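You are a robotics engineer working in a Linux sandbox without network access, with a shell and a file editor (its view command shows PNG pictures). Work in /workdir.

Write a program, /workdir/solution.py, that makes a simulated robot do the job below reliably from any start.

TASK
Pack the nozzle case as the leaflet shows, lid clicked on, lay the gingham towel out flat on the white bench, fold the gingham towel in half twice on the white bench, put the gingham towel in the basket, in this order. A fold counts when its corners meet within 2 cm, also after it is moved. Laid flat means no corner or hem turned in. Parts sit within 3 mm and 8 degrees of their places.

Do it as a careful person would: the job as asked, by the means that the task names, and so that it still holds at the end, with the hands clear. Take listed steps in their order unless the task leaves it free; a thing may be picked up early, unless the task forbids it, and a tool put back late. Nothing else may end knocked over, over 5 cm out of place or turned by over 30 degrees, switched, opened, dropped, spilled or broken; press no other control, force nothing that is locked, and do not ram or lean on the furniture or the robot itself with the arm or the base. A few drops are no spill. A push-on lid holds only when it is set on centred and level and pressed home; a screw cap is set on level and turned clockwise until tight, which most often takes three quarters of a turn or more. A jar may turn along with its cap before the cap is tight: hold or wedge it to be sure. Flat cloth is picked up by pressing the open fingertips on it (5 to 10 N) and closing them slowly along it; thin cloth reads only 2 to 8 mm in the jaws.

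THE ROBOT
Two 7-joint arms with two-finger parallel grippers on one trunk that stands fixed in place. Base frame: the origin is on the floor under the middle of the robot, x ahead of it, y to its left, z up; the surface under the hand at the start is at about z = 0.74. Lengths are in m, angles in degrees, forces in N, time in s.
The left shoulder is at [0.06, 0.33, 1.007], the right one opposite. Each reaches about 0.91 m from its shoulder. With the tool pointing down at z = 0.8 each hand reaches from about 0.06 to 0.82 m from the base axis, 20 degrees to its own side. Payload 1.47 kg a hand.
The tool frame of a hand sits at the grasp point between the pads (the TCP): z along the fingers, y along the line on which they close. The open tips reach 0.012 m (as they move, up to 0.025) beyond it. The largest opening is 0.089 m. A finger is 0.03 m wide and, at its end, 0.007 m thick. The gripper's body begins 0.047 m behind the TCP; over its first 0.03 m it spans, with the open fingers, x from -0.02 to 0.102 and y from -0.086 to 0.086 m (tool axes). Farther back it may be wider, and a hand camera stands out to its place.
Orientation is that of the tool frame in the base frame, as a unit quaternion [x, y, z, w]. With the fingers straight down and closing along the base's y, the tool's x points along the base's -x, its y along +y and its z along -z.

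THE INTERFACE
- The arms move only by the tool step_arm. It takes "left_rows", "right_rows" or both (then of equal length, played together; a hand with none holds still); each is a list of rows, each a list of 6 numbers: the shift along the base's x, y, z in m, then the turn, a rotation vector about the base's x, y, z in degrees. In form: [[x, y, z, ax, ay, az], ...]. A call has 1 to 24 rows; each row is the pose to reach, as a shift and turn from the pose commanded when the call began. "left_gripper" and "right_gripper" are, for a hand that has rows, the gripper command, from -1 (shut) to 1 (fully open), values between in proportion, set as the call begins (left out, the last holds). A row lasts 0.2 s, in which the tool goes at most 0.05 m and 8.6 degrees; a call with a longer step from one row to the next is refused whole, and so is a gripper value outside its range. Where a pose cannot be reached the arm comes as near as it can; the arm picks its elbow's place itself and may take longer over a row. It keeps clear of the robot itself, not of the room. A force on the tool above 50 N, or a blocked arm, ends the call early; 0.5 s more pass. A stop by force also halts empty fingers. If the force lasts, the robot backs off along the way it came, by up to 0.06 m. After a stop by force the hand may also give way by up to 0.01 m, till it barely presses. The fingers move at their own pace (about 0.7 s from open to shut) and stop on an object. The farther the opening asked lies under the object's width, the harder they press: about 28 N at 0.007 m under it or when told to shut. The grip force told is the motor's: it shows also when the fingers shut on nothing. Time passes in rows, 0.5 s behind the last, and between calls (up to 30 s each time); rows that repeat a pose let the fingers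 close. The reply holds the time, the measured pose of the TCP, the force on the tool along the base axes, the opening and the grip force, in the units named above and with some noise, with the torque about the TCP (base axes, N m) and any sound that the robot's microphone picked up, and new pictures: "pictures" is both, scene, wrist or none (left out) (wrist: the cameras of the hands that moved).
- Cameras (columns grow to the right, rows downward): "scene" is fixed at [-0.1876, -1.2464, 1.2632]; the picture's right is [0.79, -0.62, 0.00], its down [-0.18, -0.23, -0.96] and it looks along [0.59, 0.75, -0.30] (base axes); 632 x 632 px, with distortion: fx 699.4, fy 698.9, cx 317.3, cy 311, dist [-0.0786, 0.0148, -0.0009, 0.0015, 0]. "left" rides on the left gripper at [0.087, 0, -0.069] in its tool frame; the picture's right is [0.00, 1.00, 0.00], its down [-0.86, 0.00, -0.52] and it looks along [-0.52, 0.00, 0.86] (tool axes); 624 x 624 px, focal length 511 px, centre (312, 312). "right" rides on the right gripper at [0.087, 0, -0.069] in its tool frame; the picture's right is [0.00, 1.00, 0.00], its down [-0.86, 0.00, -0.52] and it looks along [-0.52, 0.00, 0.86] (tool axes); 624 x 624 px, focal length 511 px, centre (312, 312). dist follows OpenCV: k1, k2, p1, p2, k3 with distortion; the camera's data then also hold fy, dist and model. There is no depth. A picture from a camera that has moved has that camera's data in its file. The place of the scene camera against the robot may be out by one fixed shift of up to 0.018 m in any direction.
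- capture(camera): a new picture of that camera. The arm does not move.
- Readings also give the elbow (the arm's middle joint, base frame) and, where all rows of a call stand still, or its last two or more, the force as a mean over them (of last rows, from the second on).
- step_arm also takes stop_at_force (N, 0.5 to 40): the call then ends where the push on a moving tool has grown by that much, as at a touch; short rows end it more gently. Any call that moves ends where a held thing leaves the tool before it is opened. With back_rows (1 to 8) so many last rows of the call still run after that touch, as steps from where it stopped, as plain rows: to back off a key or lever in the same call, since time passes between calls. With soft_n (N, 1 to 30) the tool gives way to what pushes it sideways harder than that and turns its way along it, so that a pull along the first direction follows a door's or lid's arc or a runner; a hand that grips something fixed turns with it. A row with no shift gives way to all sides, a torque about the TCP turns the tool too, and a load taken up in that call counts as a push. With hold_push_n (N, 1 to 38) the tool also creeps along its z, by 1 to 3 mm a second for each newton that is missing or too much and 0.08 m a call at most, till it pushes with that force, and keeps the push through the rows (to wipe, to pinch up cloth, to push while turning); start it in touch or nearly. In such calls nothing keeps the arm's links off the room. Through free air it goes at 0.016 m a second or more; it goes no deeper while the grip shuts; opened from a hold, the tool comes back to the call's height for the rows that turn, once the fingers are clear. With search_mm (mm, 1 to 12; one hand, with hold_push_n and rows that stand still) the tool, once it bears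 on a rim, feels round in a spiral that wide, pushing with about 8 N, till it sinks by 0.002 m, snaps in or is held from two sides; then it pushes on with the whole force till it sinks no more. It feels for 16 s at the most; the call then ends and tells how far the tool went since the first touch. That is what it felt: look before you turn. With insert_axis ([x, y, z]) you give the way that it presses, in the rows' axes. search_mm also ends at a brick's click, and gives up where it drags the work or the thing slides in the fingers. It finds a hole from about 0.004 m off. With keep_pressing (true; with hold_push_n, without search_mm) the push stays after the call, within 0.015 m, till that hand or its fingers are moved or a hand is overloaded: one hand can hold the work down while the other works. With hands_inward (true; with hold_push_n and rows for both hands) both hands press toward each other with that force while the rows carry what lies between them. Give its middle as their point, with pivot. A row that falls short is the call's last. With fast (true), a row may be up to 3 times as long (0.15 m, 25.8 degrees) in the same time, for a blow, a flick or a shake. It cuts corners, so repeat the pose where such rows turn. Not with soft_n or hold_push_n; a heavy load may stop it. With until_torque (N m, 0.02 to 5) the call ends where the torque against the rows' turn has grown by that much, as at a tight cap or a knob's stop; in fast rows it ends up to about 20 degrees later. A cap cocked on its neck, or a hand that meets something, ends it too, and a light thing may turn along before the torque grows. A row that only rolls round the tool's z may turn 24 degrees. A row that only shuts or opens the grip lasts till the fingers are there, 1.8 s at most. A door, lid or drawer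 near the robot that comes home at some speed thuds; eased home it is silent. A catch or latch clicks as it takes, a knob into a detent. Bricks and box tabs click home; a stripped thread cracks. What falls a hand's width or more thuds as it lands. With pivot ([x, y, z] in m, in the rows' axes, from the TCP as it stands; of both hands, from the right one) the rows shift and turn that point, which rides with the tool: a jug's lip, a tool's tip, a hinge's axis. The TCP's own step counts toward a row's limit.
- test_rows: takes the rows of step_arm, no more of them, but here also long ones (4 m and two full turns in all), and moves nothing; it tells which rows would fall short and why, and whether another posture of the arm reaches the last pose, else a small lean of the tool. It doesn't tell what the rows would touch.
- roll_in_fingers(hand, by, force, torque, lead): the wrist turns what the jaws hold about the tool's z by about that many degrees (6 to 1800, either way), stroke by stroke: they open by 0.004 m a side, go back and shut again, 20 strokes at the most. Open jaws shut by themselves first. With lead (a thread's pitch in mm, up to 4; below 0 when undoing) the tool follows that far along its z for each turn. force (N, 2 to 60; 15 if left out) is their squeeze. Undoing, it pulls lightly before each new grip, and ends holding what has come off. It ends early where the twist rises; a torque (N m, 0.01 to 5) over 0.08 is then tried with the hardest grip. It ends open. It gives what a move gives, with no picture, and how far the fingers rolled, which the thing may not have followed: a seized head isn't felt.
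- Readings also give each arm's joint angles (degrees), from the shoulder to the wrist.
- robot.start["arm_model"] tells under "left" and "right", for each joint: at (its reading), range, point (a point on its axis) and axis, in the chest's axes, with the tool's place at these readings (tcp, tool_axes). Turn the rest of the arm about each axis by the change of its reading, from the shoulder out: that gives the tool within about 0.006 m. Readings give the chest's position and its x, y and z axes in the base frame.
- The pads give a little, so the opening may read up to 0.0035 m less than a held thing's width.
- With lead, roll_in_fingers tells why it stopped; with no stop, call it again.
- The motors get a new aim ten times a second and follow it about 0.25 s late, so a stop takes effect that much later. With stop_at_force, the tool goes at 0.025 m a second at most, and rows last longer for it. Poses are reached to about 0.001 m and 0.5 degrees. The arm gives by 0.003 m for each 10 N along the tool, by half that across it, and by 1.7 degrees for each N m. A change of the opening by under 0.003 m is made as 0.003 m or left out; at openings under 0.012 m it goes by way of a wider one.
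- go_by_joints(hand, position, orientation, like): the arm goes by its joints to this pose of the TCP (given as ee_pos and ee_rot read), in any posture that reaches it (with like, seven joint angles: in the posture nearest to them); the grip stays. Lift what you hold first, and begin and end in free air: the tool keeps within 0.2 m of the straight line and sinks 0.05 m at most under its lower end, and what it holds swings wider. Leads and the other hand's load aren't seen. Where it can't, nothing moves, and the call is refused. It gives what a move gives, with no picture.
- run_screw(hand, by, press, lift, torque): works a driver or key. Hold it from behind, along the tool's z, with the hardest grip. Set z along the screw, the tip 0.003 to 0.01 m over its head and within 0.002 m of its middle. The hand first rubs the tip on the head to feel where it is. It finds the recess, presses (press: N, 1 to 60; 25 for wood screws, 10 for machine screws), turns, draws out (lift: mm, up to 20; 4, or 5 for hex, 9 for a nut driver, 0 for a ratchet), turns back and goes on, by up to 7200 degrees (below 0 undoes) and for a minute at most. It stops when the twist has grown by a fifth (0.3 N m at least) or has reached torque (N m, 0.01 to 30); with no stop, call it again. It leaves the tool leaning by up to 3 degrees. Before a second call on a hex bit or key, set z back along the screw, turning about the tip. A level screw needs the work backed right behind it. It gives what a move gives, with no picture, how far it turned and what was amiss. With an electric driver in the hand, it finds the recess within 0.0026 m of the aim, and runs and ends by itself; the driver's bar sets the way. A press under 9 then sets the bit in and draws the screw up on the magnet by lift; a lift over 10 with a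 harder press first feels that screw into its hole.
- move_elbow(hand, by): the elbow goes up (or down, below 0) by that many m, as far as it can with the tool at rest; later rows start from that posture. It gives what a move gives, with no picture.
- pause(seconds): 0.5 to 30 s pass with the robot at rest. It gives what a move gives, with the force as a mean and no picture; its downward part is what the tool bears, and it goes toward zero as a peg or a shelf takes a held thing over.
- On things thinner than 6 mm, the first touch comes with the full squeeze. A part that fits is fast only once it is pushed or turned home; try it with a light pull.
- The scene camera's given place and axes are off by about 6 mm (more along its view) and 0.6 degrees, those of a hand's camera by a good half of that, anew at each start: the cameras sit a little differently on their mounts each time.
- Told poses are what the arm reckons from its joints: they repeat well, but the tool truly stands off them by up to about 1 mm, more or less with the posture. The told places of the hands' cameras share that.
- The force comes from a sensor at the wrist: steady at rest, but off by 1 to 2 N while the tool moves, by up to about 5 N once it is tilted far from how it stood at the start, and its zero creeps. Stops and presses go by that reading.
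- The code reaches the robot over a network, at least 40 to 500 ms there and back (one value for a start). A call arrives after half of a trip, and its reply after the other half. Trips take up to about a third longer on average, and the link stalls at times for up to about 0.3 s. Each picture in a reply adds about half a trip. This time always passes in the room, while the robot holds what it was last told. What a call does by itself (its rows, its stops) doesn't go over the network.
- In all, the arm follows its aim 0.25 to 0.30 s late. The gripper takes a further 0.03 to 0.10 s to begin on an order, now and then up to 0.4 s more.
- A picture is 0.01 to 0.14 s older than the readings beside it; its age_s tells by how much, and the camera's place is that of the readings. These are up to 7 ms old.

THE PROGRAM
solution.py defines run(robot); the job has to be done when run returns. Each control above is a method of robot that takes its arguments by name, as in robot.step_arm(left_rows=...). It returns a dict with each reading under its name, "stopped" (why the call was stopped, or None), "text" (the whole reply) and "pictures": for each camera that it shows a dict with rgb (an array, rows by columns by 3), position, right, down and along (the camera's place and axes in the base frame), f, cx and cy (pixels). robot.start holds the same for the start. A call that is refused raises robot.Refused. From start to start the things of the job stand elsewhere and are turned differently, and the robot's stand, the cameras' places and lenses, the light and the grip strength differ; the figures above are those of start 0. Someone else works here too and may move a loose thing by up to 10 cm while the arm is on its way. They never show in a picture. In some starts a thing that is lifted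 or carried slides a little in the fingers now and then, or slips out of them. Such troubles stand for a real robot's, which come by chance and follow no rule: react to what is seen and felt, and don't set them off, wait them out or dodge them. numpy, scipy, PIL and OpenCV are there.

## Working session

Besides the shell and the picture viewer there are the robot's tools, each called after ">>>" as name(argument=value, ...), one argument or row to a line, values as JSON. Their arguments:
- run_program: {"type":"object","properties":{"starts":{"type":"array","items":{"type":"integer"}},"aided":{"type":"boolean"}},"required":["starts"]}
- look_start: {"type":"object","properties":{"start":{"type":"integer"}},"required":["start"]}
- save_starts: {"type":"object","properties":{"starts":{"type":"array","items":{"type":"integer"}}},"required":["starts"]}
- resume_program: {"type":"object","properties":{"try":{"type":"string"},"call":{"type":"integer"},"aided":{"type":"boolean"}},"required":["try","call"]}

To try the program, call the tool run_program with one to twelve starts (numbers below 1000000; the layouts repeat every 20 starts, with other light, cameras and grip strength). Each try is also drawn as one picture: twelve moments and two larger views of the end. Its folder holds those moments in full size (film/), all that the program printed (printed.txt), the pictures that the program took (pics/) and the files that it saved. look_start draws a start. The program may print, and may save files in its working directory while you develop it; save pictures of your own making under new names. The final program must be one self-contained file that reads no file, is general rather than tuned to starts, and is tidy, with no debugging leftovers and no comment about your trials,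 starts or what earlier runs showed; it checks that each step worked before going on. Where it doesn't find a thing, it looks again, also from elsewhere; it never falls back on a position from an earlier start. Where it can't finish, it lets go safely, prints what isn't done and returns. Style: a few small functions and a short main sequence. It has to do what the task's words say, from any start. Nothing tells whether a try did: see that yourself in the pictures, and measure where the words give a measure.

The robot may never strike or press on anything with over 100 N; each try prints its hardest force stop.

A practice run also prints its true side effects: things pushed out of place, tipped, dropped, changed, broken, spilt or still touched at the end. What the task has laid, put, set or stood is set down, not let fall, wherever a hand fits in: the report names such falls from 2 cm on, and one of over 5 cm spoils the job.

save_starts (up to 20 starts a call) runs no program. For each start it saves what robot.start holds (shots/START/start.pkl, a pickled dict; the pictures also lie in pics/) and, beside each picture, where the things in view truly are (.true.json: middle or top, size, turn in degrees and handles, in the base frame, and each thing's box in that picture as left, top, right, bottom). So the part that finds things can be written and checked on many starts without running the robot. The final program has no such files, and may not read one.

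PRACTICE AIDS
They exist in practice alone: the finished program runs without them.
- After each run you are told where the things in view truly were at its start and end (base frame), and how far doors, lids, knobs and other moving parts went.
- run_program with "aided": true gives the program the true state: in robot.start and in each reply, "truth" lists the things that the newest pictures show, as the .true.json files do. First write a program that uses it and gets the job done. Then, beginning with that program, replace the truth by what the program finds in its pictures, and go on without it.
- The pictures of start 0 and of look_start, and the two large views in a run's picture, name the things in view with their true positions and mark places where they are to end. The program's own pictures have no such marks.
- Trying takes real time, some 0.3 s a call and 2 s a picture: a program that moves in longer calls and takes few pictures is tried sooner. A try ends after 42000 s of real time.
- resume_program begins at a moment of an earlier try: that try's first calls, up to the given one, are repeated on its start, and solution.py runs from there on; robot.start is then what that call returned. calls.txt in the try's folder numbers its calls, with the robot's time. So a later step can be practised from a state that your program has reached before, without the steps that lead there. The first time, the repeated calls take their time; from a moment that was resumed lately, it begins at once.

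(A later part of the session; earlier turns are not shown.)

```bash
cd /workdir && cat src/a_head.py src/b_arms.py
```

```text
"""Packs the nozzle case, then spreads the gingham towel, folds it twice and lays it in the basket."""
from collections import namedtuple
from itertools import product

import cv2
import numpy as np
from scipy.ndimage import map_coordinates
from scipy.spatial.transform import Rotation

BENCH = 0.74
WIDE = 0.089
BOTH, LEFT, RIGHT = ("left", "right"), ("left",), ("right",)
SHOULDER = {"left": np.array([0.06, 0.33, 1.007]), "right": np.array([0.06, -0.33, 1.007])}
MOUNT = np.array([0.0, -0.0388, -0.104])


class Setback(Exception):
    """A step did not go as planned; the caller looks again and tries anew."""


# ---------------------------------------------------------------- geometry

def unit(angle):
    return np.stack([np.cos(np.radians(angle)), np.sin(np.radians(angle))], -1)


def heading(v):
    return np.degrees(np.arctan2(v[1], v[0]))


def wrap(angle, about=0.0, period=360.0):
    return about + (angle - about + period / 2) % period - period / 2


def at_height(xy, z):
    return np.concatenate([xy, np.broadcast_to(z, np.shape(xy)[:-1])[..., None]], -1)


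def pose(xy, z, yaw=180.0, pitch=0.0):
    """Tool pose; the camera faces towards yaw, and a pitch of -31 makes it look straight down."""
    return np.array([xy[0], xy[1], z, yaw, pitch, 0.0])


def overhead(xy, z):
    """The pose in which the hand's camera looks at a point of the bench from this height, straight down if it can."""
    slant = np.clip((0.45 - xy[0]) * 200, 0, 31) * (z < 1.2)
    ahead = (z - BENCH) * np.tan(np.radians(slant))
    p = pose(np.add(xy, [ahead, 0]), z, 180, slant - 31)
    return p - np.r_[rotation(p).apply([0.087, 0, -0.069]), 0, 0, 0]


def rotation(p):
    return Rotation.from_euler("ZYX", [p[3], -p[4], p[5]], degrees=True) * Rotation.from_quat([0, 1, 0, 0])


def leaned(hand, p):
    """The pose with the tool leaned outwards as far as the arm needs to reach it."""
    out = heading(p[:2] - SHOULDER[hand][:2])
    for lean in range(0, 50, 2):
        q = p + np.r_[0, 0, 0, 0, lean * unit(out - p[3])]
        along = rotation(q).apply([0, 0, 1])
        wrist = q[:3] - 0.247 * along - SHOULDER[hand]
        if np.hypot(wrist @ along, np.linalg.norm(np.cross(wrist, along)) - 0.076) < 0.63:
            break
    return q


def search(score, guess, span, steps=7, rounds=5):
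    """Coarse-to-fine grid search; returns the best parameters and their score."""
    grid = np.array(list(product(np.linspace(-1, 1, steps), repeat=len(guess))))
    for level in range(rounds):
        tries = guess + grid * span * (2.5 / steps) ** level
        scores = score(tries)
        guess = tries[np.argmax(scores)]
    return guess, scores.max()


# ---------------------------------------------------------------- cameras and arms

class View:
    """One picture of a hand camera, which stands off the TCP by mount (in the camera's axes)."""

    def __init__(self, picture, tcp, mount):
        self.rgb = picture["rgb"].astype(np.float32)
        self.grey = self.rgb.mean(2)
        self.axes = np.array([picture["right"], picture["down"], picture["along"]])
        self.position = tcp + mount @ self.axes
        self.f, self.centre = picture["f"], np.array([picture["cx"], picture["cy"]]) - 0.5

    def project(self, points):
        local = (points - self.position) @ self.axes.T
        return self.f * local[..., :2] / np.maximum(local[..., 2:], 1e-3) + self.centre

    def sees(self, points, margin=0):
        return np.all(np.abs(self.project(points) - self.centre) < self.centre - margin, -1)

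    def sample(self, image, points):
        pixels = self.project(points)
        return map_coordinates(image, [pixels[..., 1], pixels[..., 0]], order=1, mode="nearest")

    def on_plane(self, pixels, z):
        rays = at_height((pixels - self.centre) / self.f, 1.0) @ self.axes
        return self.position[:2] + rays[..., :2] * (z - self.position[2]) / np.minimum(rays[..., 2:], -1e-3)


def fit_mount(picture, tcp, turn):
    """Where the hand's camera really sits, from the outline of the wide open fingers."""
    view, along = View(picture, tcp, MOUNT), np.linspace(0.15, 0.9, 12)[:, None]
    edge = np.array([-0.015, 0.045, 0.012]) + np.vstack([along * [0.03, 0, 0], along * [0, 0, -0.012]])
    edge = np.vstack([edge, edge * [1, -1, 1]])
    outward = np.tile(np.repeat([[0, 0, 1.0], [-1, 0, 0]], 12, 0), (2, 1))
    points = np.array([tcp + turn.apply(edge + outward * d / 1000) for d in (0.4, 1.2, 4, -0.4, -1.2, -4)])
    dark = np.median(view.sample(view.grey, tcp + turn.apply(edge * [0.3, 1, 0])))
    light = np.clip((view.grey - dark) / (dark + 30), 0.2, 1.2)

    def score(mounts):
        values = view.sample(light, points - ((mounts - MOUNT) @ view.axes)[:, None, None])
        return (values[:, :3] - values[:, 3:]).mean((1, 2))
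    return search(score, MOUNT, np.array([0.008, 0.008, 0.014]), steps=9)


class Arms:
    """Absolute poses and calibrated pictures on top of the robot's relative rows."""

    def __init__(self, robot):
        self.robot, self.last = robot, robot.start
        self.yaw = {"left": 180 + self.last["left_joint angles"][6], "right": 180 - self.last["right_joint angles"][6]}
        self.mount = {hand: (MOUNT, 0.0) for hand in BOTH}
        for hand in BOTH:
            if hand in self.last["pictures"]:
                self.view(hand)

    def at(self, hand):
        turn = Rotation.from_quat(self.last[hand + "_ee_rot"]) * Rotation.from_quat([0, 1, 0, 0]).inv()
        yaw, pitch, roll = turn.as_euler("ZYX", degrees=True)
        return np.r_[self.last[hand + "_ee_pos"], wrap(yaw, self.yaw[hand]), -pitch, roll]

    def opening(self, hand):
        return self.last[hand + "_opening"]

    def view(self, hand):
        picture, here = self.last["pictures"][hand], self.at(hand)
        if self.opening(hand) > WIDE - 0.001 and self.mount[hand][1] < 0.9:
            self.mount[hand] = max(self.mount[hand], fit_mount(picture, here[:3], rotation(here)), key=lambda m: m[1])
        return View(picture, here[:3], self.mount[hand][0])

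    def look(self, hand):
        self.hold([hand], pictures="wrist")
        return self.view(hand)

    def play(self, rows, width=None, **options):
        """Plays equally long lists of poses; tells whether a touch that was asked for ended them."""
        for first in range(0, len(next(iter(rows.values()))), 24):
            call = dict(options)
            for hand, poses in rows.items():
                here, part = self.at(hand), poses[first:first + 24]
                call[hand + "_rows"] = [
                    np.r_[p[:3] - here[:3], (rotation(p) * rotation(here).inv()).as_rotvec(degrees=True)].tolist()
                    for p in part]
                if width is not None:
                    call[hand + "_gripper"] = float(np.clip(2 * width / WIDE - 1, -1, 1))
            self.last = self.robot.step_arm(**call)
            self.yaw.update({hand: self.at(hand)[3] for hand in rows})
            stop = self.last["stopped"]
            if stop and "stop_at_force" in options and "changed by" in stop:
                return True
            if stop:
                raise Setback(stop)
            off = max(np.linalg.norm(self.at(h)[:3] - poses[first:first + 24][-1][:3]) for h, poses in rows.items())
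            if off > 0.015 and "hold_push_n" not in options:
                raise Setback("a pose was out of reach")
        return False

    def move(self, paths, step=0.048, rest=0, **options):
        """Moves one or both hands in straight lines through a pose or a list of poses."""
        ways = {h: [self.at(h)] + [leaned(h, p) for p in np.atleast_2d(path)] for h, path in paths.items()}
        rows = {hand: [] for hand in ways}
        for leg in range(1, len(next(iter(ways.values())))):
            spans = [way[leg] - way[leg - 1] for way in ways.values()]
            count = max(max(np.linalg.norm(s[:3]) / step, np.linalg.norm(s[3:]) / 7.0) for s in spans)
            for hand, way in ways.items():
                rows[hand] += list(np.linspace(way[leg - 1], way[leg], max(int(np.ceil(count)), 1) + 1)[1:])
        return self.play({hand: r + r[-1:] * rest for hand, r in rows.items()}, **options)

    def rise(self, hands, by, **options):
        return self.move({hand: self.at(hand) + [0, 0, by, 0, 0, 0] for hand in hands}, **options)

    def hold(self, hands, rows=1, **options):
        return self.play({hand: [self.at(hand)] * rows for hand in hands}, **options)
```

```bash
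cd /workdir && cat src/d_see.py src/e_towel.py m_cloth.py devhook.py build.py
```

```text
# ---------------------------------------------------------------- seeing the bench, the towel and the basket

TOWEL = np.array([0.473, 0.312])
BASKET, RIM = np.array([0.231, 0.306]), 0.785
Bench = namedtuple("Bench", "front middle")


def disc(mm):
    return cv2.getStructuringElement(cv2.MORPH_ELLIPSE, (2 * mm + 1, 2 * mm + 1))


class Plan:
    """A view redrawn from straight above, one pixel a millimetre, with x down the rows."""

    def __init__(self, view, centre=None, half=(300, 330), z=BENCH + 0.002):
        self.origin = (view.position[:2] + [0.04, 0] if centre is None else centre) - np.array(half) / 1000
        points = at_height(self.origin + np.mgrid[:2 * half[0] + 1, :2 * half[1] + 1].transpose(1, 2, 0) / 1000, z)
        white = np.median(view.rgb[view.grey > np.percentile(view.grey, 85)], 0)
        rgb = cv2.remap(view.rgb / white, np.float32(view.project(points)), None, cv2.INTER_LINEAR, borderValue=(0.7,) * 3)
        red, green, blue = np.log(cv2.GaussianBlur(rgb, (0, 0), 1) + 0.06).transpose(2, 0, 1)
        self.grey, self.brown = (red + green + blue) / 3, green - blue
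        self.pink = np.minimum(red - green, (red + 2 * blue) / 3 - green + 0.03)

    def towel(self):
        red = cv2.dilate(cv2.erode(np.uint8(self.pink > 0.26), disc(1)), disc(22))
        return cv2.morphologyEx(red * (self.pink > 0.075), cv2.MORPH_CLOSE, disc(14))

    def outline(self, mask):
        """The outline of the largest patch of a mask, in the base frame; None if there is none to speak of."""
        outlines = cv2.findContours(np.uint8(mask), cv2.RETR_EXTERNAL, cv2.CHAIN_APPROX_NONE)[0]
        outlines = [outline for outline in outlines if cv2.contourArea(outline) > 4000]
        return self.origin + max(outlines, key=cv2.contourArea)[:, 0, ::-1] / 1000 if outlines else None


def free_bench(view):
    """The bench's front edge and the middle of the free space around the towel; None without the towel."""
    plan = Plan(view)
    towel = plan.towel()
    if plan.outline(towel) is None:
        return None
    middle = int(np.nonzero(towel)[1].mean())
    profile = np.median(np.exp(plan.grey[:, max(middle - 120, 0):middle + 120]), 1)
    front = np.argmax(profile[6:350] - profile[:344]) + 3
    grey = cv2.GaussianBlur(plan.grey, (0, 0), 1)
    edges = (np.abs(2 * grey - np.roll(grey, 4, 1) - np.roll(grey, -4, 1)) > 0.12) > cv2.dilate(towel, disc(25))
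    taken = np.r_[0, np.flatnonzero(edges[front + 40:front + 340].sum(0) > 8), len(grey.T)]
    return Bench(*plan.origin + [front / 1000, (taken[taken <= middle].max() + taken[taken > middle].min()) / 2000])


def find_basket(view):
    """The middle of the basket and the heading of its length; None unless all of it is seen."""
    plan = Plan(view, z=RIM)
    outline = plan.outline(cv2.morphologyEx(np.uint8(plan.brown > 0.2), cv2.MORPH_OPEN, disc(2)))
    if outline is not None:
        centre, size, angle = cv2.minAreaRect(np.float32(outline))
        if np.all(np.abs(np.sort(size) - BASKET) < 0.015):
            return np.r_[centre, wrap(angle + 90 * (size[0] < size[1]), period=180)]


Shape = namedtuple("Shape", "corners sides angles area")


def towel_shape(view, z=BENCH + 0.002):
    """The towel's corners (near left, near right, far right, far left), the sides after them and their angles."""
    plan = Plan(view, z=z)
    outline = plan.outline(plan.towel())
    if outline is not None:
        turn = wrap(cv2.minAreaRect(np.float32(outline))[2], period=90)
        index = np.argmax(outline @ unit(turn + np.array([135, 225, 315, 45])).T, 0)
        corners = outline[index]
        before, after = (heading((outline[(index + step) % len(outline)] - corners).T) for step in (-25, 25))
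        return Shape(corners, np.linalg.norm(np.roll(corners, -1, 0) - corners, axis=1),
                     np.abs(wrap(after - before)), cv2.contourArea(np.float32(outline)))


def shift_seen(far, close, spot):
    """How far the cloth at a spot of a far view lies off it in a close view, and how well the two agree."""
    fit = cv2.matchTemplate(Plan(close, spot, (42, 42)).pink, Plan(far, spot, (30, 30)).pink, cv2.TM_CCOEFF_NORMED)
    return (np.array(np.unravel_index(fit.argmax(), fit.shape)) - 12) / 1000, fit.max()


# ---------------------------------------------------------------- handling cloth; a grip holds each hand's fingertip pose

FINGER, CLOTH = 0.0245, BENCH + 0.005


def by_tips(hand, p, lift=0.0):
    """The pose of the TCP that puts the fingertips at a pose, or that much over it."""
    q = leaned(hand, p + [0, 0, lift + FINGER, 0, 0, 0])
    return np.r_[p[:3] + [0, 0, lift] - rotation(q).apply([0, 0, FINGER]), q[3:]]


def reach(arms, grip, lifts, **options):
    return arms.move({hand: [by_tips(hand, p, lift) for lift in lifts] for hand, p in grip.items()}, **options)


def carry(arms, grip, stops, **options):
    """Moves the hands as one through stops: x, y and z of their middle, and its turn. Returns the new grip."""
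    middle = np.mean(list(grip.values()), 0)[:3]
    way = np.array([np.r_[middle, 0], *stops])
    way = np.vstack([np.linspace(a, b, int(abs(b[3] - a[3]) / 14) + 2)[1:] for a, b in zip(way, way[1:])])
    turns = Rotation.from_euler("z", way[:, 3:], degrees=True)
    paths = {hand: np.c_[way[:, :3] + turns.apply(p[:3] - middle), way[:, 3] + p[3], np.tile(p[4:], (len(way), 1))]
             for hand, p in grip.items()}
    arms.move({hand: [by_tips(hand, p) for p in path] for hand, path in paths.items()}, **options)
    return {hand: path[-1] for hand, path in paths.items()}


def overview(arms, bench):
    """The left hand's view of the whole free space, with the right hand out of its way."""
    arms.move({"left": overhead((bench.front + 0.11, bench.middle), 1.3),
               "right": pose((max(bench.front + 0.12, 0.4), bench.middle - 0.35), 0.92)}, width=WIDE)
    return arms.look("left")


def find_bench(arms):
    bench = Bench(0.3, 0.05)
    for _ in range(4):
        guess, bench = bench, free_bench(overview(arms, bench))
        if bench is None:
            bench = look_around(arms, np.add(guess, [0.2, 0]), 0.5, free_bench, "towel", "left")[0]
        if np.abs(np.subtract(guess, bench)).max() < 0.03:
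            break
    return bench


def hover(arms, view, grip, width):
    """Brings the open hands over the spots of a view and corrects these by a close look."""
    reach(arms, grip, [0.08], width=width)
    for hand, p in grip.items():
        shift, agreement = shift_seen(view, arms.look(hand), p[:2])
        if agreement > 0.6:
            p[:2] += shift


def pinch(arms, grip, width, least, push=6):
    """Presses the open fingertips on the cloth and slowly draws it up between them."""
    reach(arms, grip, [0.03, 0])
    arms.hold(grip, rows=3, hold_push_n=push)
    for step in [*np.arange(width - 0.012, 0.0115, -0.012), 0]:
        arms.hold(grip, rows=1 if step else 2, hold_push_n=push, width=step)
    if min(arms.opening(hand) for hand in grip) < least:
        raise Setback("missed the towel")


def release(arms, grip):
    arms.hold(grip, width=0.03)
    reach(arms, grip, [0.07])


def stretch(arms, grip):
    """Moves the hands apart till the edge between them is just taut."""
    def pull():
        arms.hold(BOTH, rows=3)
        return (arms.last["right_contact_force"][1] - arms.last["left_contact_force"][1]) / 2

    def spaced(gap):
        middle = (grip["left"][1] + grip["right"][1]) / 2
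        return {hand: np.r_[p[0], middle + np.sign(p[1] - middle) * gap / 2, p[2:]] for hand, p in grip.items()}
    slack = pull()
    reach(arms, spaced(0.48), [0], step=0.01, stop_at_force=3)
    gap = arms.at("left")[1] - arms.at("right")[1]
    while pull() - slack > 1.2 and gap > 0.2:
        gap -= 0.008
        reach(arms, spaced(gap), [0])
    return spaced(gap)


def lay(arms, grip, length, start, end, turn=0.0, rest=0, **options):
    """Lands the foot of the hanging cloth at start and draws it out flat, the hands ending at end."""
    way = (end - start) / np.linalg.norm(end - start)
    grip = carry(arms, grip, [(*start, BENCH + length + 0.035, turn)], rest=rest)
    return carry(arms, grip, [(*end - (length - 0.04) * way, BENCH + length - 0.02, 0),
                              (*end - 0.03 * way, BENCH + 0.035, 0), (*end, BENCH + 0.008, 0)], **options)


def edge_of(a, b):
    """Unit vectors along the edge from b to a and across it, away from the robot, and the edge's turn."""
    turn = heading(a - b) - 90
    return unit(turn + 90), unit(turn), turn


def wipe(arms, shape):
    """Smooths the near hem outwards from both sides at once, so that the towel stays where it is."""
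    along, across, turn = edge_of(*shape.corners[:2])
    grip = {hand: pose(corner + 0.014 * across - 0.08 * side * along, CLOTH, 180 + turn)
            for hand, corner, side in zip(BOTH, shape.corners, (1, -1))}
    reach(arms, grip, [0.06, 0], width=0)
    arms.hold(BOTH, rows=4, hold_push_n=3)
    arms.move({hand: arms.at(hand) + np.r_[0.09 * side * along, 0, 0, 0, 0] for hand, side in zip(BOTH, (1, -1))},
              step=0.012, hold_push_n=3)
    arms.rise(BOTH, 0.06)


DRY=False
trace('free_bench','find_basket','shift_seen')
def state(arms,bench,tag):
    view=overview(arms,bench); s=towel_shape(view)
    if DRY: return view,None
    log('STATE',tag,np.round(s.sides*1000).astype(int).tolist(),np.round(s.angles).astype(int).tolist(),'%.3f'%(s.area/TOWEL.prod())); return view,s
def fake(bench,x0,dx,dy,y=None):
    y=bench.middle if y is None else y
    return Shape(np.array([[x0,y+dy/2],[x0,y-dy/2],[x0+dx,y-dy/2],[x0+dx,y+dy/2]]),np.array([dy,dx,dy,dx]),np.full(4,90),dx*dy)
def spread(arms,bench,view,s,mode):
    along,across,turn=edge_of(*s.corners[:2]); f,m=bench
    if s.area<0.6*TOWEL.prod():
        grip={'left':pose(s.corners[0]+[0,-0.011],CLOTH,180),'right':pose(s.corners[1]+[0.004,0.004],CLOTH,180)}; turn0=0
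    else:
        grip={'left':pose(s.corners[0]+0.012*(across-along),CLOTH,90+turn),'right':pose(s.corners[1]+0.012*(across+along),CLOTH,270+turn)}
    hover(arms,view,grip,0.04); pinch(arms,grip,0.04,0.0008)
    turn=edge_of(grip['left'][:2],grip['right'][:2])[2]; gap=np.linalg.norm(grip['left'][:2]-grip['right'][:2])-0.02
    high={h:pose((f+0.22,m+k*gap/2),1.085,round(grip[h][3]/90)*90) for h,k in zip(BOTH,(1,-1))}
    arms.move({h:[by_tips(h,grip[h],0.05),by_tips(h,high[h])] for h in BOTH})
    grip=stretch(arms,high); log('GAP %.0f'%((grip['left'][1]-grip['right'][1])*1000)); scene(arms,'taut')
    far,near=np.array([f+0.385,m]),np.array([f+0.055,m])
    if mode=='flip': grip=lay(arms,grip,0.3,np.array([max(f+0.02,0.29),m]),np.array([f+0.34,m]),step=0.045)
    elif mode=='fast': grip=lay(arms,grip,0.3,far,near,step=0.09,fast=True)
    else: grip=lay(arms,grip,0.3,far,near,step=0.048)
    release(arms,grip)
def is_flat(s): return np.all(s.angles<112) and np.all(s.sides>np.tile(TOWEL,2)-[0.018,0.013,0.018,0.013])
def fold1(arms,bench,view,s,width,fast):
    f,m=bench; ml,mr=s.corners[[0,3]].mean(0),s.corners[[1,2]].mean(0); along,across,turn=edge_of(ml,mr)
    grip={'left':pose(ml-0.018*along,CLOTH,90+turn),'right':pose(mr+0.018*along,CLOTH,270+turn)}
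    hover(arms,view,grip,width); pinch(arms,grip,width,0.0008); scene(arms,'pinched1')
    c=(ml+mr)/2; grip=carry(arms,grip,[(*c,CLOTH+0.02,0),(*c,BENCH+0.19,0)],step=0.035)
    end=np.array([np.clip(0.36,f+0.06,f+0.15),m])
    release(arms,lay(arms,grip,0.156,end+[0.235,0],end,-turn,**({'step':0.08,'fast':True} if fast else {'step':0.045})))
def fold2(arms,bench,view,s,width,two,fast):
    f,m=bench; near,far=s.corners[:2].mean(0),s.corners[2:].mean(0); along,across,turn=edge_of(s.corners[[0,3]].mean(0),s.corners[[1,2]].mean(0)); c=(near+far)/2
    side=1 if c[1]<0.03 else -1; d=np.linalg.norm(far-near)/2-0.02
    if two:
        a,b=('left','right')[::side]
        grip={a:pose(c+d*across,CLOTH+0.003,180+turn,10),b:pose(c-d*across,CLOTH+0.006,180+turn,-25)}
        arms.move({h:by_tips(h,grip[h]+[0,0.13*k,0,0,0,0],0.13) for h,k in zip(BOTH,(1,-1))})
    else: grip={'left':pose(c,CLOTH,180+turn)}; side=1
    hover(arms,view,grip,width); pinch(arms,grip,width,0.0008); scene(arms,'pinched2')
    y=np.clip(0.02,m-0.12,m+0.12)
    grip=carry(arms,grip,[(*c,CLOTH+0.02,0),(*c,BENCH+0.28,0),(f+0.25,y,BENCH+0.28,90*side-turn)],step=0.04,rest=2); scene(arms,'hang2')
    end=np.array([f+0.06,y])
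    grip=lay(arms,grip,0.236,end+[0.32,0],end,**({'step':0.08,'fast':True} if fast else {'step':0.045})); release(arms,grip)
    if two: arms.move({h:arms.at(h)+[0,0.1*k,0.05,0,0,0] for h,k in zip(BOTH,(1,-1))})
    return y
def to_basket(arms,bench,view,s,B,mode):
    along,across,turn=edge_of(*s.corners[:2]); c=s.corners[:2].mean(0)
    grip={'left':pose(c+[0.004,-0.002,0.01][mode]*across,CLOTH+0.002,90+turn)}
    hover(arms,view,grip,0.04); scene(arms,'lip')
    if mode==1: pinch(arms,grip,0.04,0.0008,push=3)
    else:
        reach(arms,grip,[0.03,0.002]); arms.hold(LEFT,width=0.02); arms.hold(LEFT,rows=2,width=0)
    u=unit(B[2]); b=B[:2]; c=grip['left'][:2]
    grip=carry(arms,grip,[(*c,CLOTH+0.02,0),(*c+0.1*across,BENCH+0.2,0),(*c+0.12*across,1.06,0)],step=0.035); scene(arms,'lifted')
    def at(d,z,roll): return by_tips('left',np.r_[b+d*u,z,90+B[2],0,roll])
    if b[0]>0.44 and START%2:
        arms.move({'left':[at(-0.12,1.06,ROLL),at(-0.19,1.05,ROLL),at(-0.19,0.99,ROLL)]},step=0.035,rest=2); scene(arms,'rim')
        arms.move({'left':[at(-0.1,0.97,ROLL/2),at(0,0.88,0),at(0.08,0.79,-ROLL/2),at(0.115,0.762,-ROLL/2)]},step=0.035); scene(arms,'in')
        arms.hold(LEFT,width=0.03); arms.move({'left':at(0.1,0.87,-ROLL/2)})
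    else:
        grip=carry(arms,grip,[(*b+0.12*u,1.06,B[2]-turn)],step=0.035,rest=2)
        grip=lay(arms,grip,0.242,b+0.125*u,b-0.11*u,step=0.045); scene(arms,'in'); release(arms,grip)
    arms.move({'left':overhead((max(b[0],0.46),b[1]),1.2)},width=WIDE); arms.look('left')
ROLL=25
def body(arms):
    v=START%100-12
    bench=find_bench(arms); log('BENCH',bench); f,m=bench
    view,s=state(arms,bench,'start')
    if DRY:
        spread(arms,bench,view,fake(bench,f+0.15,0.1,0.28),'flip'); state(arms,bench,''); spread(arms,bench,view,fake(bench,f+0.04,0.312,0.46),'fast'); wipe(arms,fake(bench,f+0.04,0.312,0.46))
    else:
        for k in range(3):
            spread(arms,bench,view,s,['slow','fast','flip'][v%3] if k==0 else 'flip' if k==1 and v%3<2 and s.angles[2:].max()>112 else ['slow','fast'][v%2])
            view,s=state(arms,bench,f'spread{k}')
            if s.angles[2:].max()<112 and not is_flat(s) and s.area>0.92*TOWEL.prod() and not (k==0 and v%3==2):
                wipe(arms,s); view,s=state(arms,bench,f'wiped{k}')
            if is_flat(s): break
    width=[0.028,0.045][v//3%2]
    fold1(arms,bench,view,s or fake(bench,f+0.04,0.312,0.473),width,v%2); view,s=state(arms,bench,'fold1')
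    y=fold2(arms,bench,view,s or fake(bench,np.clip(0.36,f+0.06,f+0.15),0.156,0.473),width,DRY or v%4!=3,v%2)
    state(arms,bench,'') if DRY else None
    view,s=state(arms,bench,'fold2')
    B=look_around(arms,(f+0.17,m+0.39),0.52,find_basket,'basket','left')[0]
    to_basket(arms,bench,view,s or fake(bench,f+0.06,0.236,0.156,y),B,v%3)
def run(robot):
    arms=Arms(robot); log(arms.mount)
    try: body(arms); print('done',arms.last['time_s'])
    except Setback as e:
        log('SETBACK',e); print('setback',str(e)[:80]); scene(arms,'setback')
import pickle, os, time, builtins
np.set_printoptions(precision=4, suppress=True, linewidth=200)
START=int(os.getcwd().split('start')[-1].split('_')[0]) if 'start' in os.getcwd() else -1
T0=time.time(); _log=open('log.txt','a'); _n=[0]; TRUTH={}
def log(*a):
    _log.write(' '.join(str(x) for x in a)+'\n'); _log.flush()
def short(x):
    if isinstance(x,(Arms,View)): return ''
    if hasattr(x,'_fields') and hasattr(x,'name'): return x.name
    if isinstance(x,(tuple,list)): return '('+' '.join(short(y) for y in x)+')'
    if isinstance(x,dict): return '{'+' '.join(k[0]+':'+short(y) for k,y in x.items())+'}'
    if isinstance(x,np.ndarray) and x.size>16: return 'arr'
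    if isinstance(x,float): return '%.4f'%x
    if callable(x): return ''
    return str(x).replace('\n','')
def trace(*names):
    for name in names:
        def wrapf(f,name=name):
            def g(*a,**k):
                try: r=f(*a,**k)
                except Exception as e: log('  !',name,short(a),'RAISED',repr(e)[:200]); raise
                log('  >',name,short(a)[:150],'=',short(r)[:300]); return r
            return g
        globals()[name]=wrapf(globals()[name])
_look=Arms.look
def save(self,cam,p,tag):
    _n[0]+=1; name=f'{_n[0]:03d}_{cam}_{tag}'; q=dict(p); rgb=q.pop('rgb'); cv2.imwrite(name+'.png',rgb[...,::-1])
    q['last']={k:x for k,x in self.last.items() if k not in('pictures','truth','text','arm_model')}; q['mount']=self.mount.get(cam); return name,q
def look(self,hand):
    import sys
    v=_look(self,hand); fr=sys._getframe(1)
    name,q=save(self,hand,self.last['pictures'][hand],fr.f_code.co_name.replace('<','').replace('>','')); q['truth']=self.last.get('truth'); pickle.dump(q,open(name+'.pkl','wb'))
    log('LOOK',name,'t=',self.last['time_s'],'real=%.0f'%(time.time()-T0),'mountq %.2f'%self.mount[hand][1]); logtruth(q['truth'])
    return v
Arms.look=look
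def scene(self,tag):
    r=self.robot.capture(camera='scene'); name,q=save(self,'scene',r['pictures']['scene'],tag); q['truth']=r.get('truth'); pickle.dump(q,open(name+'.pkl','wb')); log('SCENE',name); logtruth(q['truth'])
def logtruth(T):
    for t in T or []:
        if t['name']=='gingham towel':
            s=str(t['own_corners'])+' top %s open %s'%(t['top_z'],t['lies_open'])
            if TRUTH.get('towel')!=s: TRUTH['towel']=s; log('     TRUE towel',s)
        elif 'nozzle' in t['name'] and 'leaflet' not in t['name']:
            key=(t['name'],)+tuple(np.round(np.array(t['centre'])/0.004).astype(int))
            if key not in TRUTH: TRUTH[key]=1; log('     TRUE',t['name'],t['centre'],t['yaw'],'tilt',t['tilt'],t['foot_top_z'])
_play=Arms.play
def play(self,rows,width=None,**o):
    try: return _play(self,rows,width,**o)
    finally:
        l=self.last
        if 'pictures' not in o: log('   ',l['time_s'],*[f"{h[0]}{np.round(self.at(h),4).tolist()[:3]}y{self.at(h)[3]:.0f} F{l[h+'_contact_force']} o{l[h+'_opening']*1000:.1f} e{np.round(l[h+'_elbow'],2).tolist()}" for h in rows],'' if width is None else 'w%.3f'%width,o or '',('STOP '+l['stopped'][:110]) if l['stopped'] else '',*[x for x in l['text'].split('\n') if x.startswith('heard') or 'leant' in x])
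Arms.play=play
import sys,glob
# usage: build.py [dev_main.py]  -> solution.py
src=''.join(open(f).read() for f in sorted(glob.glob('/workdir/src/[a-y]_*.py')))
if len(sys.argv)>1:
    src+=(open('/workdir/src/z_main.py').read() if glob.glob('/workdir/src/z_main.py') else '')+'\n'+open('/workdir/devhook.py').read()+'\n'+open(sys.argv[1]).read()
else: src+=open('/workdir/src/z_main.py').read()
open('/workdir/solution.py','w').write(src); compile(src,'solution.py','exec'); print(len(src.split('\n')),'lines')
```

```bash
cd /workdir && cat src/c_case.py; cat sumcloth.py mont.py dev.py; ls runs/014_start417 runs/014_start416
```

```text
# ---------------------------------------------------------------- seeing the case, its lid and the nozzles

TRAY, PLATE, CARRY = 0.744, 0.756, 0.85
Box = namedtuple("Box", "name size height tints contrast")
CASE = Box("nozzle case", np.array([0.057, 0.158]), 0.006, (0.33, 0.26), 0.45)
LID = Box("lid", np.array([0.056, 0.157]), 0.051, (0.06, 0.1, 0.14), 0.13)
Nozzle = namedtuple("Nozzle", "name height tip grip width row")
LARGE = Nozzle("large nozzle", 0.0325, 0.0063, 0.034, 0.0212, 0.0115)
SMALL = Nozzle("small nozzle", 0.0302, 0.0026, 0.032, 0.015, -0.014)
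PEGS = [(kind, along) for kind in (LARGE, SMALL) for along in np.arange(1.5, -2, -1) * 0.0372]


def tealness(view):
    red, green, blue = cv2.GaussianBlur(view.rgb, (0, 0), 0.8).transpose(2, 0, 1) + 12
    teal = np.log((green + blue) / (2 * red))
    return teal - np.percentile(teal[view.grey > np.median(view.grey)], 30)


def box_sides(view, teal, box, places, full, foot=TRAY):
    """How clearly each side of a box shows (0 to 1), for each of its places (x, y, heading)."""
    normal = np.array([[1, 0], [-1, 0], [0, 1], [0, -1]])[:, None]
    rim = (normal + np.abs(normal[..., ::-1]) * np.linspace(-0.85, 0.85, 10)[:, None]) * box.size / 2
    axes = np.stack([unit(places[:, 2]), unit(places[:, 2] + 90)], 1)[:, None]
    rim, normal = places[:, None, None, :2] + rim @ axes, normal @ axes
    z = foot + box.height * (((view.position[:2] - rim) * normal).sum(-1) < 0)
    seen, drop = view.sees(at_height(rim, z), 4), 0
    for d in (0.0005, 0.0015, 0.004):
        inner, outer = (view.sample(teal, at_height(rim + s * d * normal, z)) for s in (-1, 1))
        drop += np.clip((inner - outer) / full, -1, 1) / 3
    return (drop * seen).sum(-1) / np.maximum(seen.sum(-1), 5)


def fit_box(view, box, guess, span=0.012, full=None):
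    """The place of a box near a guess, or None unless a long side and an end show clearly."""
    teal, full = tealness(view), full or box.contrast
    place, _ = search(lambda p: box_sides(view, teal, box, p, full).sum(1), guess, np.array([span, span, 6]), steps=9)
    sides = box_sides(view, teal, box, place[None], full)[0]
    return place if min(sides[:2].max(), sides[2:].max()) > 0.45 else None


def find_box(view, box):
    """The place of the case (strong teal) or of the lid (pale teal); None if it is not seen."""
    teal = cv2.GaussianBlur(tealness(view), (0, 0), 1.5)
    if box is LID:
        teal *= 1 - cv2.dilate(cv2.erode(np.uint8(teal > 0.33), np.ones((7, 7))), np.ones((15, 15)))
    for tint in box.tints:
        _, blobs, stats, _ = cv2.connectedComponentsWithStats(np.uint8(teal > tint))
        for blob in np.flatnonzero(stats[1:, cv2.CC_STAT_AREA] > 600) + 1:
            spots = view.on_plane(np.argwhere(blobs == blob)[:, ::-1], TRAY + box.height / 2)
            centre, size, angle = cv2.minAreaRect(np.float32(spots))
            if np.all(np.abs(np.log(np.sort(size) / box.size)) < 0.35 + 5 * box.height):
                place = fit_box(view, box, np.r_[centre, wrap(angle + 90 * (size[0] > size[1]), period=180)])
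                if place is not None:
                    return place


def tip_score(view, kind, feet):
    """How much the picture looks like an upright nozzle on each foot: a dark hole in a crisp, lone ring."""
    light = np.log(view.grey + 10)
    detail = np.minimum(np.abs(light - cv2.GaussianBlur(light, (0, 0), 2)) / 0.12, 1)
    around = at_height(unit(np.arange(0, 360, 22.5)), 0.0)

    def ring(image, radius):
        return view.sample(image, feet[:, None] + around * radius + [0, 0, kind.height])
    wall = np.maximum(ring(light, kind.tip), ring(light, kind.tip + 0.002))
    dark = np.sort(np.clip((wall - ring(light, 0.4 * kind.tip).mean(1, keepdims=True)) / 0.35, -1, 1))[:, :6]
    crisp = ring(detail, kind.tip) + 0.5 * ring(detail, 0.7 * kind.tip) - ring(detail, kind.tip + 0.003)
    return dark.mean(1) + crisp.mean(1) - 0.3 * ring(light, kind.tip + 0.003).std(1)


def fit_nozzle(view, kind, guess, span, foot=TRAY):
    return search(lambda xy: tip_score(view, kind, at_height(xy, foot)), guess, span, int(span / 0.0005) | 5, 2)


def loose_nozzle(view, kind, case, not_at):
    """The clearest nozzle of a kind that stands beside the case, or None."""
    spots = view.on_plane(np.mgrid[24:600:2, 24:600:2].reshape(2, -1).T, TRAY + kind.height)
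    local = (spots - case[:2]) @ unit(case[2] + np.array([0, 90])).T
    free = np.any(np.abs(local) > CASE.size / 2 + 0.01, 1)
    for spot in not_at:
        free &= np.linalg.norm(spots - spot, axis=1) > 0.008
    scores = tip_score(view, kind, at_height(spots[free], TRAY))
    return spots[free][np.argmax(scores)] if scores.max() > 1.3 else None


def peg_at(case, kind, along):
    return case[:2] + kind.row * unit(case[2]) + along * unit(case[2] + 90)


def empty_pegs(view, case):
    return [(kind, along) for kind, along in PEGS
            if fit_nozzle(view, kind, peg_at(case, kind, along), 0.002, PLATE)[1] < 1.55]


# ---------------------------------------------------------------- packing the case

def look_around(arms, near, height, finder, what, hand="right"):
    """Looks down at a point, then from around it, till the finder sees what it is after."""
    for shift in [(0, 0), (-0.08, 0.1), (-0.08, -0.1), (0.08, -0.1), (0.08, 0.1)]:
        try:
            arms.move({hand: overhead(np.add(near[:2], shift), BENCH + height)})
        except Setback:
            continue
        view = arms.look(hand)
        found = finder(view)
        if found is not None:
            return found, view
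    raise Setback(f"cannot see the {what}")


def survey_case(arms, near):
    """Finds the case again and looks at it from straight above."""
    for _ in range(3):
        aim = near[:2] - [0.06, 0]
        near, view = look_around(arms, aim, 0.33, lambda v: find_box(v, CASE), CASE.name)
        if np.linalg.norm(view.position[:2] - near[:2]) < 0.09:
            break
    return near, view


def pick_nozzle(arms, kind, spot, yaw):
    """Takes the nozzle seen at a spot; returns where it stood, or None if it is not there."""
    for _ in range(3):
        arms.move({"right": pose(spot, 0.835, yaw)}, width=kind.width + 0.013)
        spot, score = fit_nozzle(arms.look("right"), kind, spot, 0.012)
        if score < 1.5:
            return None
        if np.linalg.norm(spot - arms.at("right")[:2]) < 0.004:
            break
    arms.move({"right": pose(spot, 0.808, yaw)})
    if not arms.move({"right": pose(spot, TRAY + kind.grip, yaw)}, step=0.005, stop_at_force=5):
        arms.hold(RIGHT, width=0)
    taken = abs(arms.opening("right") - kind.width) < 0.003
    if not taken:
        arms.hold(RIGHT, width=kind.width + 0.013)
    arms.move({"right": pose(spot, CARRY, yaw)})
    return spot if taken else None


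def held_foot(arms, view, kind):
    """Where the held nozzle's foot is, from the TCP; the cone reads thinner as it slides down."""
    if arms.opening("right") < kind.width - 0.008:
        raise Setback(f"the {kind.name} slipped out")
    here, slides = arms.at("right"), np.linspace(-0.014, 0.014, 57)
    feet = at_height(slides[:, None] * unit(here[3]), 2.4 * (arms.opening("right") - kind.width) - kind.grip)
    tips, around = here[:3] + feet[:, None] + [0, 0, kind.height], at_height(unit(np.arange(0, 360, 11.25)), 0.0)
    inner, ring, outer = (view.sample(np.log(view.grey + 10), tips + around * (kind.tip + r)) for r in (-6e-4, 0, 6e-4))
    best = np.argmax(np.minimum(np.abs(inner - ring) + np.abs(outer - ring), 0.5).mean(1))
    return feet[best] * ([1, 1, 1] if abs(slides[best]) > 0.0035 else [0, 0, 1])


def set_nozzle(arms, xy, z, foot):
    """Lowers the held nozzle till it touches; tells how far above z its foot stopped."""
    yaw = arms.at("right")[3]
    arms.move({"right": pose(xy - foot[:2], z + 0.025 - foot[2], yaw)})
    arms.move({"right": pose(xy - foot[:2], z - 0.007 - foot[2], yaw)}, step=0.005, stop_at_force=3)
    return arms.at("right")[2] + foot[2] - z


def let_go(arms, hands, by=0.008, height=0.06):
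    arms.hold(hands, width=max(arms.opening(hand) for hand in hands) + by)
    arms.rise(hands, height)


def seat_nozzle(arms, kind, along, case, origin):
    """Carries the held nozzle to its peg; one that does not go on is put back where it stood."""
    for _ in range(4):
        arms.move({"right": pose(peg_at(case, kind, along), CARRY, case[2] + 180)})
        view = arms.look("right")
        foot, seen = held_foot(arms, view, kind), fit_box(view, CASE, case)
        case = survey_case(arms, case)[0] if seen is None else seen
        if seen is not None and np.linalg.norm(peg_at(case, kind, along) - arms.at("right")[:2]) < 0.005:
            if set_nozzle(arms, peg_at(case, kind, along), PLATE, foot) < 0.011:
                return let_go(arms, RIGHT)
            arms.rise(RIGHT, 0.03)
    arms.move({"right": pose(origin, CARRY, case[2] + 180)})
    set_nozzle(arms, origin, TRAY, held_foot(arms, arms.look("right"), kind))
    let_go(arms, RIGHT)


def pack_nozzles(arms):
    """Fills the pegs in the leaflet's order, large nozzles first; returns the place of the case."""
    case, _ = look_around(arms, (0.5, -0.33), 0.5, lambda v: find_box(v, CASE), CASE.name)
    not_at = []
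    for _ in range(16):
        arms.move({"right": overhead(case[:2] - [0.06, 0], BENCH + 0.33)}, width=WIDE)
        case, view = survey_case(arms, case)
        empty = empty_pegs(view, case)
        if not empty:
            return case
        kind, along = empty[0]
        spot = loose_nozzle(view, kind, case, not_at)
        if spot is None:
            spot, _ = look_around(arms, case[:2] - 0.12 * unit(case[2]), 0.28,
                                  lambda v: loose_nozzle(v, kind, case, not_at), kind.name)
        origin = pick_nozzle(arms, kind, spot, case[2] + 180)
        if origin is None:
            not_at = not_at[-3:] + [spot]
        else:
            not_at = []
            seat_nozzle(arms, kind, along, case, origin)
    raise Setback("the nozzles do not all sit on their pegs")


def pick_lid(arms, lid, foot):
    """Takes the lid across its width, a little off its middle so that the camera sees its end."""
    yaw = wrap(lid[2] + 90, 150, 180)
    grip = lid[:2] - 0.005 * unit(yaw)
    arms.move({"right": [pose(grip, 0.85, yaw), pose(grip, foot + 0.08, yaw)]}, width=0.076)
    if not arms.move({"right": pose(grip, foot + 0.046, yaw)}, step=0.005, stop_at_force=5):
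        arms.hold(RIGHT, width=0)
    taken = abs(arms.opening("right") - LID.size[0]) < 0.005
    if not taken:
        arms.hold(RIGHT, width=0.076)
    arms.move({"right": pose(grip, 0.86, yaw)})
    return taken


def align_lid(arms, case):
    """The pose that brings the held lid straight over the case."""
    for _ in range(3):
        yaw = wrap(case[2] + 90, 150, 180)
        arms.move({"right": pose(case[:2] - 0.035 * unit(yaw), 0.86, yaw)})
        view, here = arms.look("right"), arms.at("right")
        if arms.opening("right") < LID.size[0] - 0.01:
            raise Setback("the lid slipped out")
        seen = fit_box(view, CASE, case, full=0.12)
        if seen is not None:
            slides = np.linspace(-0.007, 0.025, 129)
            places = at_height(here[:2] + slides[:, None] * unit(here[3]), here[3] - 90)
            end = box_sides(view, tealness(view), LID, places, 0.25, here[2] - 0.047)[:, 3]
            yaw = wrap(seen[2] + 90, yaw, 180)
            return pose(seen[:2] - (slides[np.argmax(end)] + 0.0015) * unit(yaw), 0.86, yaw), seen
        arms.move({"right": pose(here[:2], 0.95, yaw)})
        case = survey_case(arms, case)[0]
    raise Setback("lost sight of the case")


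def press_lid(arms, case):
    """Presses the middle of the lid with shut fingertips; tells whether it is home."""
    yaw = arms.at("right")[3]
    arms.move({"right": pose(case[:2], 0.85, yaw)})
    arms.move({"right": pose(case[:2], 0.84, yaw)}, width=0, rest=3)
    arms.move({"right": pose(case[:2], 0.815, yaw)}, step=0.005, stop_at_force=4)
    arms.hold(RIGHT, rows=10, hold_push_n=36)
    arms.hold(RIGHT, rows=5, hold_push_n=6)
    top = arms.at("right")[2] - 0.0245
    arms.move({"right": pose(case[:2], 0.87, yaw)})
    return top < TRAY + CASE.height + LID.height + 0.002


def close_lid(arms, case):
    lid, foot = look_around(arms, case[:2] + 0.04 * unit(case[2]), 0.33, lambda v: find_box(v, LID), LID.name)[0], TRAY
    for _ in range(5):
        arms.move({"right": pose(lid[:2], 0.88, wrap(lid[2] + 90, 150, 180))}, width=WIDE)
        seen = fit_box(arms.look("right"), LID, lid) if foot == TRAY else lid
        if seen is None or not pick_lid(arms, seen, foot):
            lid = look_around(arms, lid, 0.33, lambda v: find_box(v, LID), LID.name)[0]
            continue
        over, case = align_lid(arms, case)
        arms.move({"right": [over, over - [0, 0, 0.045, 0, 0, 0]]}, step=0.025)
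        arms.move({"right": over - [0, 0, 0.075, 0, 0, 0]}, step=0.003, stop_at_force=4)
        arms.hold(RIGHT, rows=4, hold_push_n=12)
        arms.hold(RIGHT, rows=2, hold_push_n=3)
        let_go(arms, RIGHT, by=0.015)
        if press_lid(arms, case):
            return
        lid, foot = case, PLATE
    raise Setback("the lid does not click on")


import sys,re,ast,glob,numpy as np
for d in sorted(glob.glob(f'runs/{sys.argv[1]}_start*')):
    out=[]; C=None; last=None; prev=None; L=open(d+'/log.txt').read().split('\n')
    for i,l in enumerate(L):
        m=re.search(r'TRUE towel (\[\[.*\]\]) top (\S+) open (\S+)',l)
        if m: prev,C,top,op=C,np.array(ast.literal_eval(m[1]))*1000,(float(m[2])-.74)*1000,m[3]
        def after():
            m=re.search(r'TRUE towel (\[\[.*\]\])',' '.join(x for x in L[i+1:i+14] if 'TRUE towel' in x)[:200].split(' top')[0]); return np.array(ast.literal_eval(m[1]))*1000 if m else C
        if l.startswith('STATE'):
            tag=l.split()[1]; last=C
            if tag.startswith(('spread','wiped')): out.append('\n   '+l[6:].replace(', ',' ')+f' T{[int(np.linalg.norm(C[k]-C[k-1])) for k in (3,2,1,0)]} z{top:.0f}'.replace(', ',' '))
            elif tag.startswith('fold1'): out.append('\n   '+l[6:].replace(', ',' ')+f" T{(C[0]-C[3]).round().astype(int).tolist()}{(C[1]-C[2]).round().astype(int).tolist()} z{top:.0f}")
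            elif tag.startswith('fold2'): out.append('\n   '+l[6:].replace(', ',' ')+f" T{(C-C.mean(0))[:,:2].round().astype(int).tolist()} max{max(np.linalg.norm(p-q) for p in C for q in C):.0f} z{top:.0f}".replace(', ',' '))
        elif l.startswith('GAP'): out.append('g'+l[4:])
        elif 'w0.000' in l and '> ' not in l and ('hold_push' in l or ' r[' not in l): out.append('s'+'/'.join(re.findall(r' o(\d\S+)',l)))
        elif '> shift_seen' in l:
            v=[float(x) for x in re.findall(r'-?\d+\.\d*',l.split('=')[1])]
            if v[-1]<0.8: out.append('(%.0f,%.0f|%.2f)'%(v[0]*1000,v[1]*1000,v[2]))
        elif l.startswith('SCENE') and 'pinched' in l:
            D=(after()-last)[:,0 if 'pinched1' in l else 1]; out.append('d'+str(D.round().astype(int).tolist()).replace(', ',' '))
        elif 'STOP' in l and 'changed by' not in l: out.append('STOP:'+l.split('STOP')[1][18:70])
        elif l.startswith('SETBACK'): out.append(l[:60])
    if C is not None: out.append(f'END max{max(np.linalg.norm(p-q) for p in C for q in C):.0f} z{top:.0f}')
    print(d[-3:],*out)
import sys, cv2, numpy as np
def mont(files, out, cols=3, size=None):
    ims=[cv2.imread(f) if isinstance(f,str) else f for f in files]
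    h=size or max(i.shape[0] for i in ims)
    ims=[cv2.resize(i,(int(round(i.shape[1]*h/i.shape[0])),h),interpolation=cv2.INTER_AREA) for i in ims]
    w=max(i.shape[1] for i in ims)
    ims=[np.pad(i,((0,0),(0,w-i.shape[1]),(0,0))) for i in ims]
    while len(ims)%cols: ims.append(np.zeros_like(ims[0]))
    cv2.imwrite(out,np.vstack([np.hstack(ims[i:i+cols]) for i in range(0,len(ims),cols)]))
if __name__=='__main__':
    mont(sys.argv[4:],sys.argv[1],int(sys.argv[2]),int(sys.argv[3]) or None)
import pickle,sys,glob,time,os
for _f in sorted(glob.glob('/workdir/src/[a-y]_*.py')): exec(open(_f).read())
from mont import mont
np.set_printoptions(precision=2,suppress=True,linewidth=200)
def load(f):
    p=pickle.load(open(f[:-4]+'.pkl','rb')); p['rgb']=cv2.imread(f[:-4]+'.png')[...,::-1]; p['hand']='left' if '_left_' in f else 'right'
    p['tcp']=np.array(p['last'][p['hand']+'_ee_pos']); p['turn']=Rotation.from_quat(p['last'][p['hand']+'_ee_rot']); return p
def cal(p): return fit_mount(p,p['tcp'],p['turn'])
def things(p,name): return [t for t in p['truth'] if t['name']==name]
def bgr(v,gain=None):
    return np.clip(v.rgb[...,::-1]*(gain or 200/np.percentile(v.grey,90)),0,255).astype(np.uint8).copy()
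def dots(im,px,col=(0,0,255),r=1):
    for p in np.reshape(px,(-1,2)):
        if np.all(np.abs(p)<5000): cv2.circle(im,tuple(np.round(p).astype(int).tolist()),r,col,-1)
def views(d,keys):
    fs=sorted(glob.glob(d+'/[0-9]*.png')); m=None
    for f in fs:
        if any(k in f for k in keys) and 'scene' not in f:
            p=load(f)
            if p.get('mount') is None and m is None: m=startmount(d)[0]
            yield f,p,View(p,p['tcp'],p['mount'][0] if p.get('mount') else m)

import json
def startmount(d,hand='left'):
    f=sorted(glob.glob(d+f'/pics/*{hand}.json'))[0]; p=json.load(open(f)); p['rgb']=cv2.imread(f[:-5]+'.png')[...,::-1]
    ax=np.array([p['right'],p['down'],p['along']]); tcp=np.array(p['position'])-(MOUNT+[0,0.0005,0])@ax
    return fit_mount(p,tcp,Rotation.from_quat([0,1,0,0]))
runs/014_start416:
001_left_overview.pkl
001_left_overview.png
002_left_overview.pkl
002_left_overview.png
003_left_overview.pkl
003_left_overview.png
004_left_hover.pkl
004_left_hover.png
005_right_hover.pkl
005_right_hover.png
006_scene_taut.pkl
006_scene_taut.png
007_left_overview.pkl
007_left_overview.png
008_left_overview.pkl
008_left_overview.png
009_left_hover.pkl
009_left_hover.png
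010_right_hover.pkl
010_right_hover.png
011_scene_setback.pkl
011_scene_setback.png
calls.txt
film
film.png
log.txt
pics
printed.txt
solution.py

runs/014_start417:
001_left_overview.pkl
001_left_overview.png
002_left_overview.pkl
002_left_overview.png
003_left_hover.pkl
003_left_hover.png
004_right_hover.pkl
004_right_hover.png
005_scene_taut.pkl
005_scene_taut.png
006_left_overview.pkl
006_left_overview.png
007_left_hover.pkl
007_left_hover.png
008_right_hover.pkl
008_right_hover.png
009_scene_taut.pkl
009_scene_taut.png
010_left_overview.pkl
010_left_overview.png
011_left_overview.pkl
011_left_overview.png
012_left_hover.pkl
012_left_hover.png
013_right_hover.pkl
013_right_hover.png
014_scene_pinched1.pkl
014_scene_pinched1.png
015_left_overview.pkl
015_left_overview.png
016_right_hover.pkl
016_right_hover.png
017_left_hover.pkl
017_left_hover.png
018_scene_pinched2.pkl
018_scene_pinched2.png
019_scene_hang2.pkl
019_scene_hang2.png
020_left_overview.pkl
020_left_overview.png
021_left_look_around.pkl
021_left_look_around.png
022_left_hover.pkl
022_left_hover.png
023_scene_lip.pkl
023_scene_lip.png
024_scene_lifted.pkl
024_scene_lifted.png
025_scene_rim.pkl
025_scene_rim.png
026_scene_in.pkl
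026_scene_in.png
027_left_to_basket.pkl
027_left_to_basket.png
calls.txt
film
film.png
log.txt
pics
printed.txt
solution.py
```

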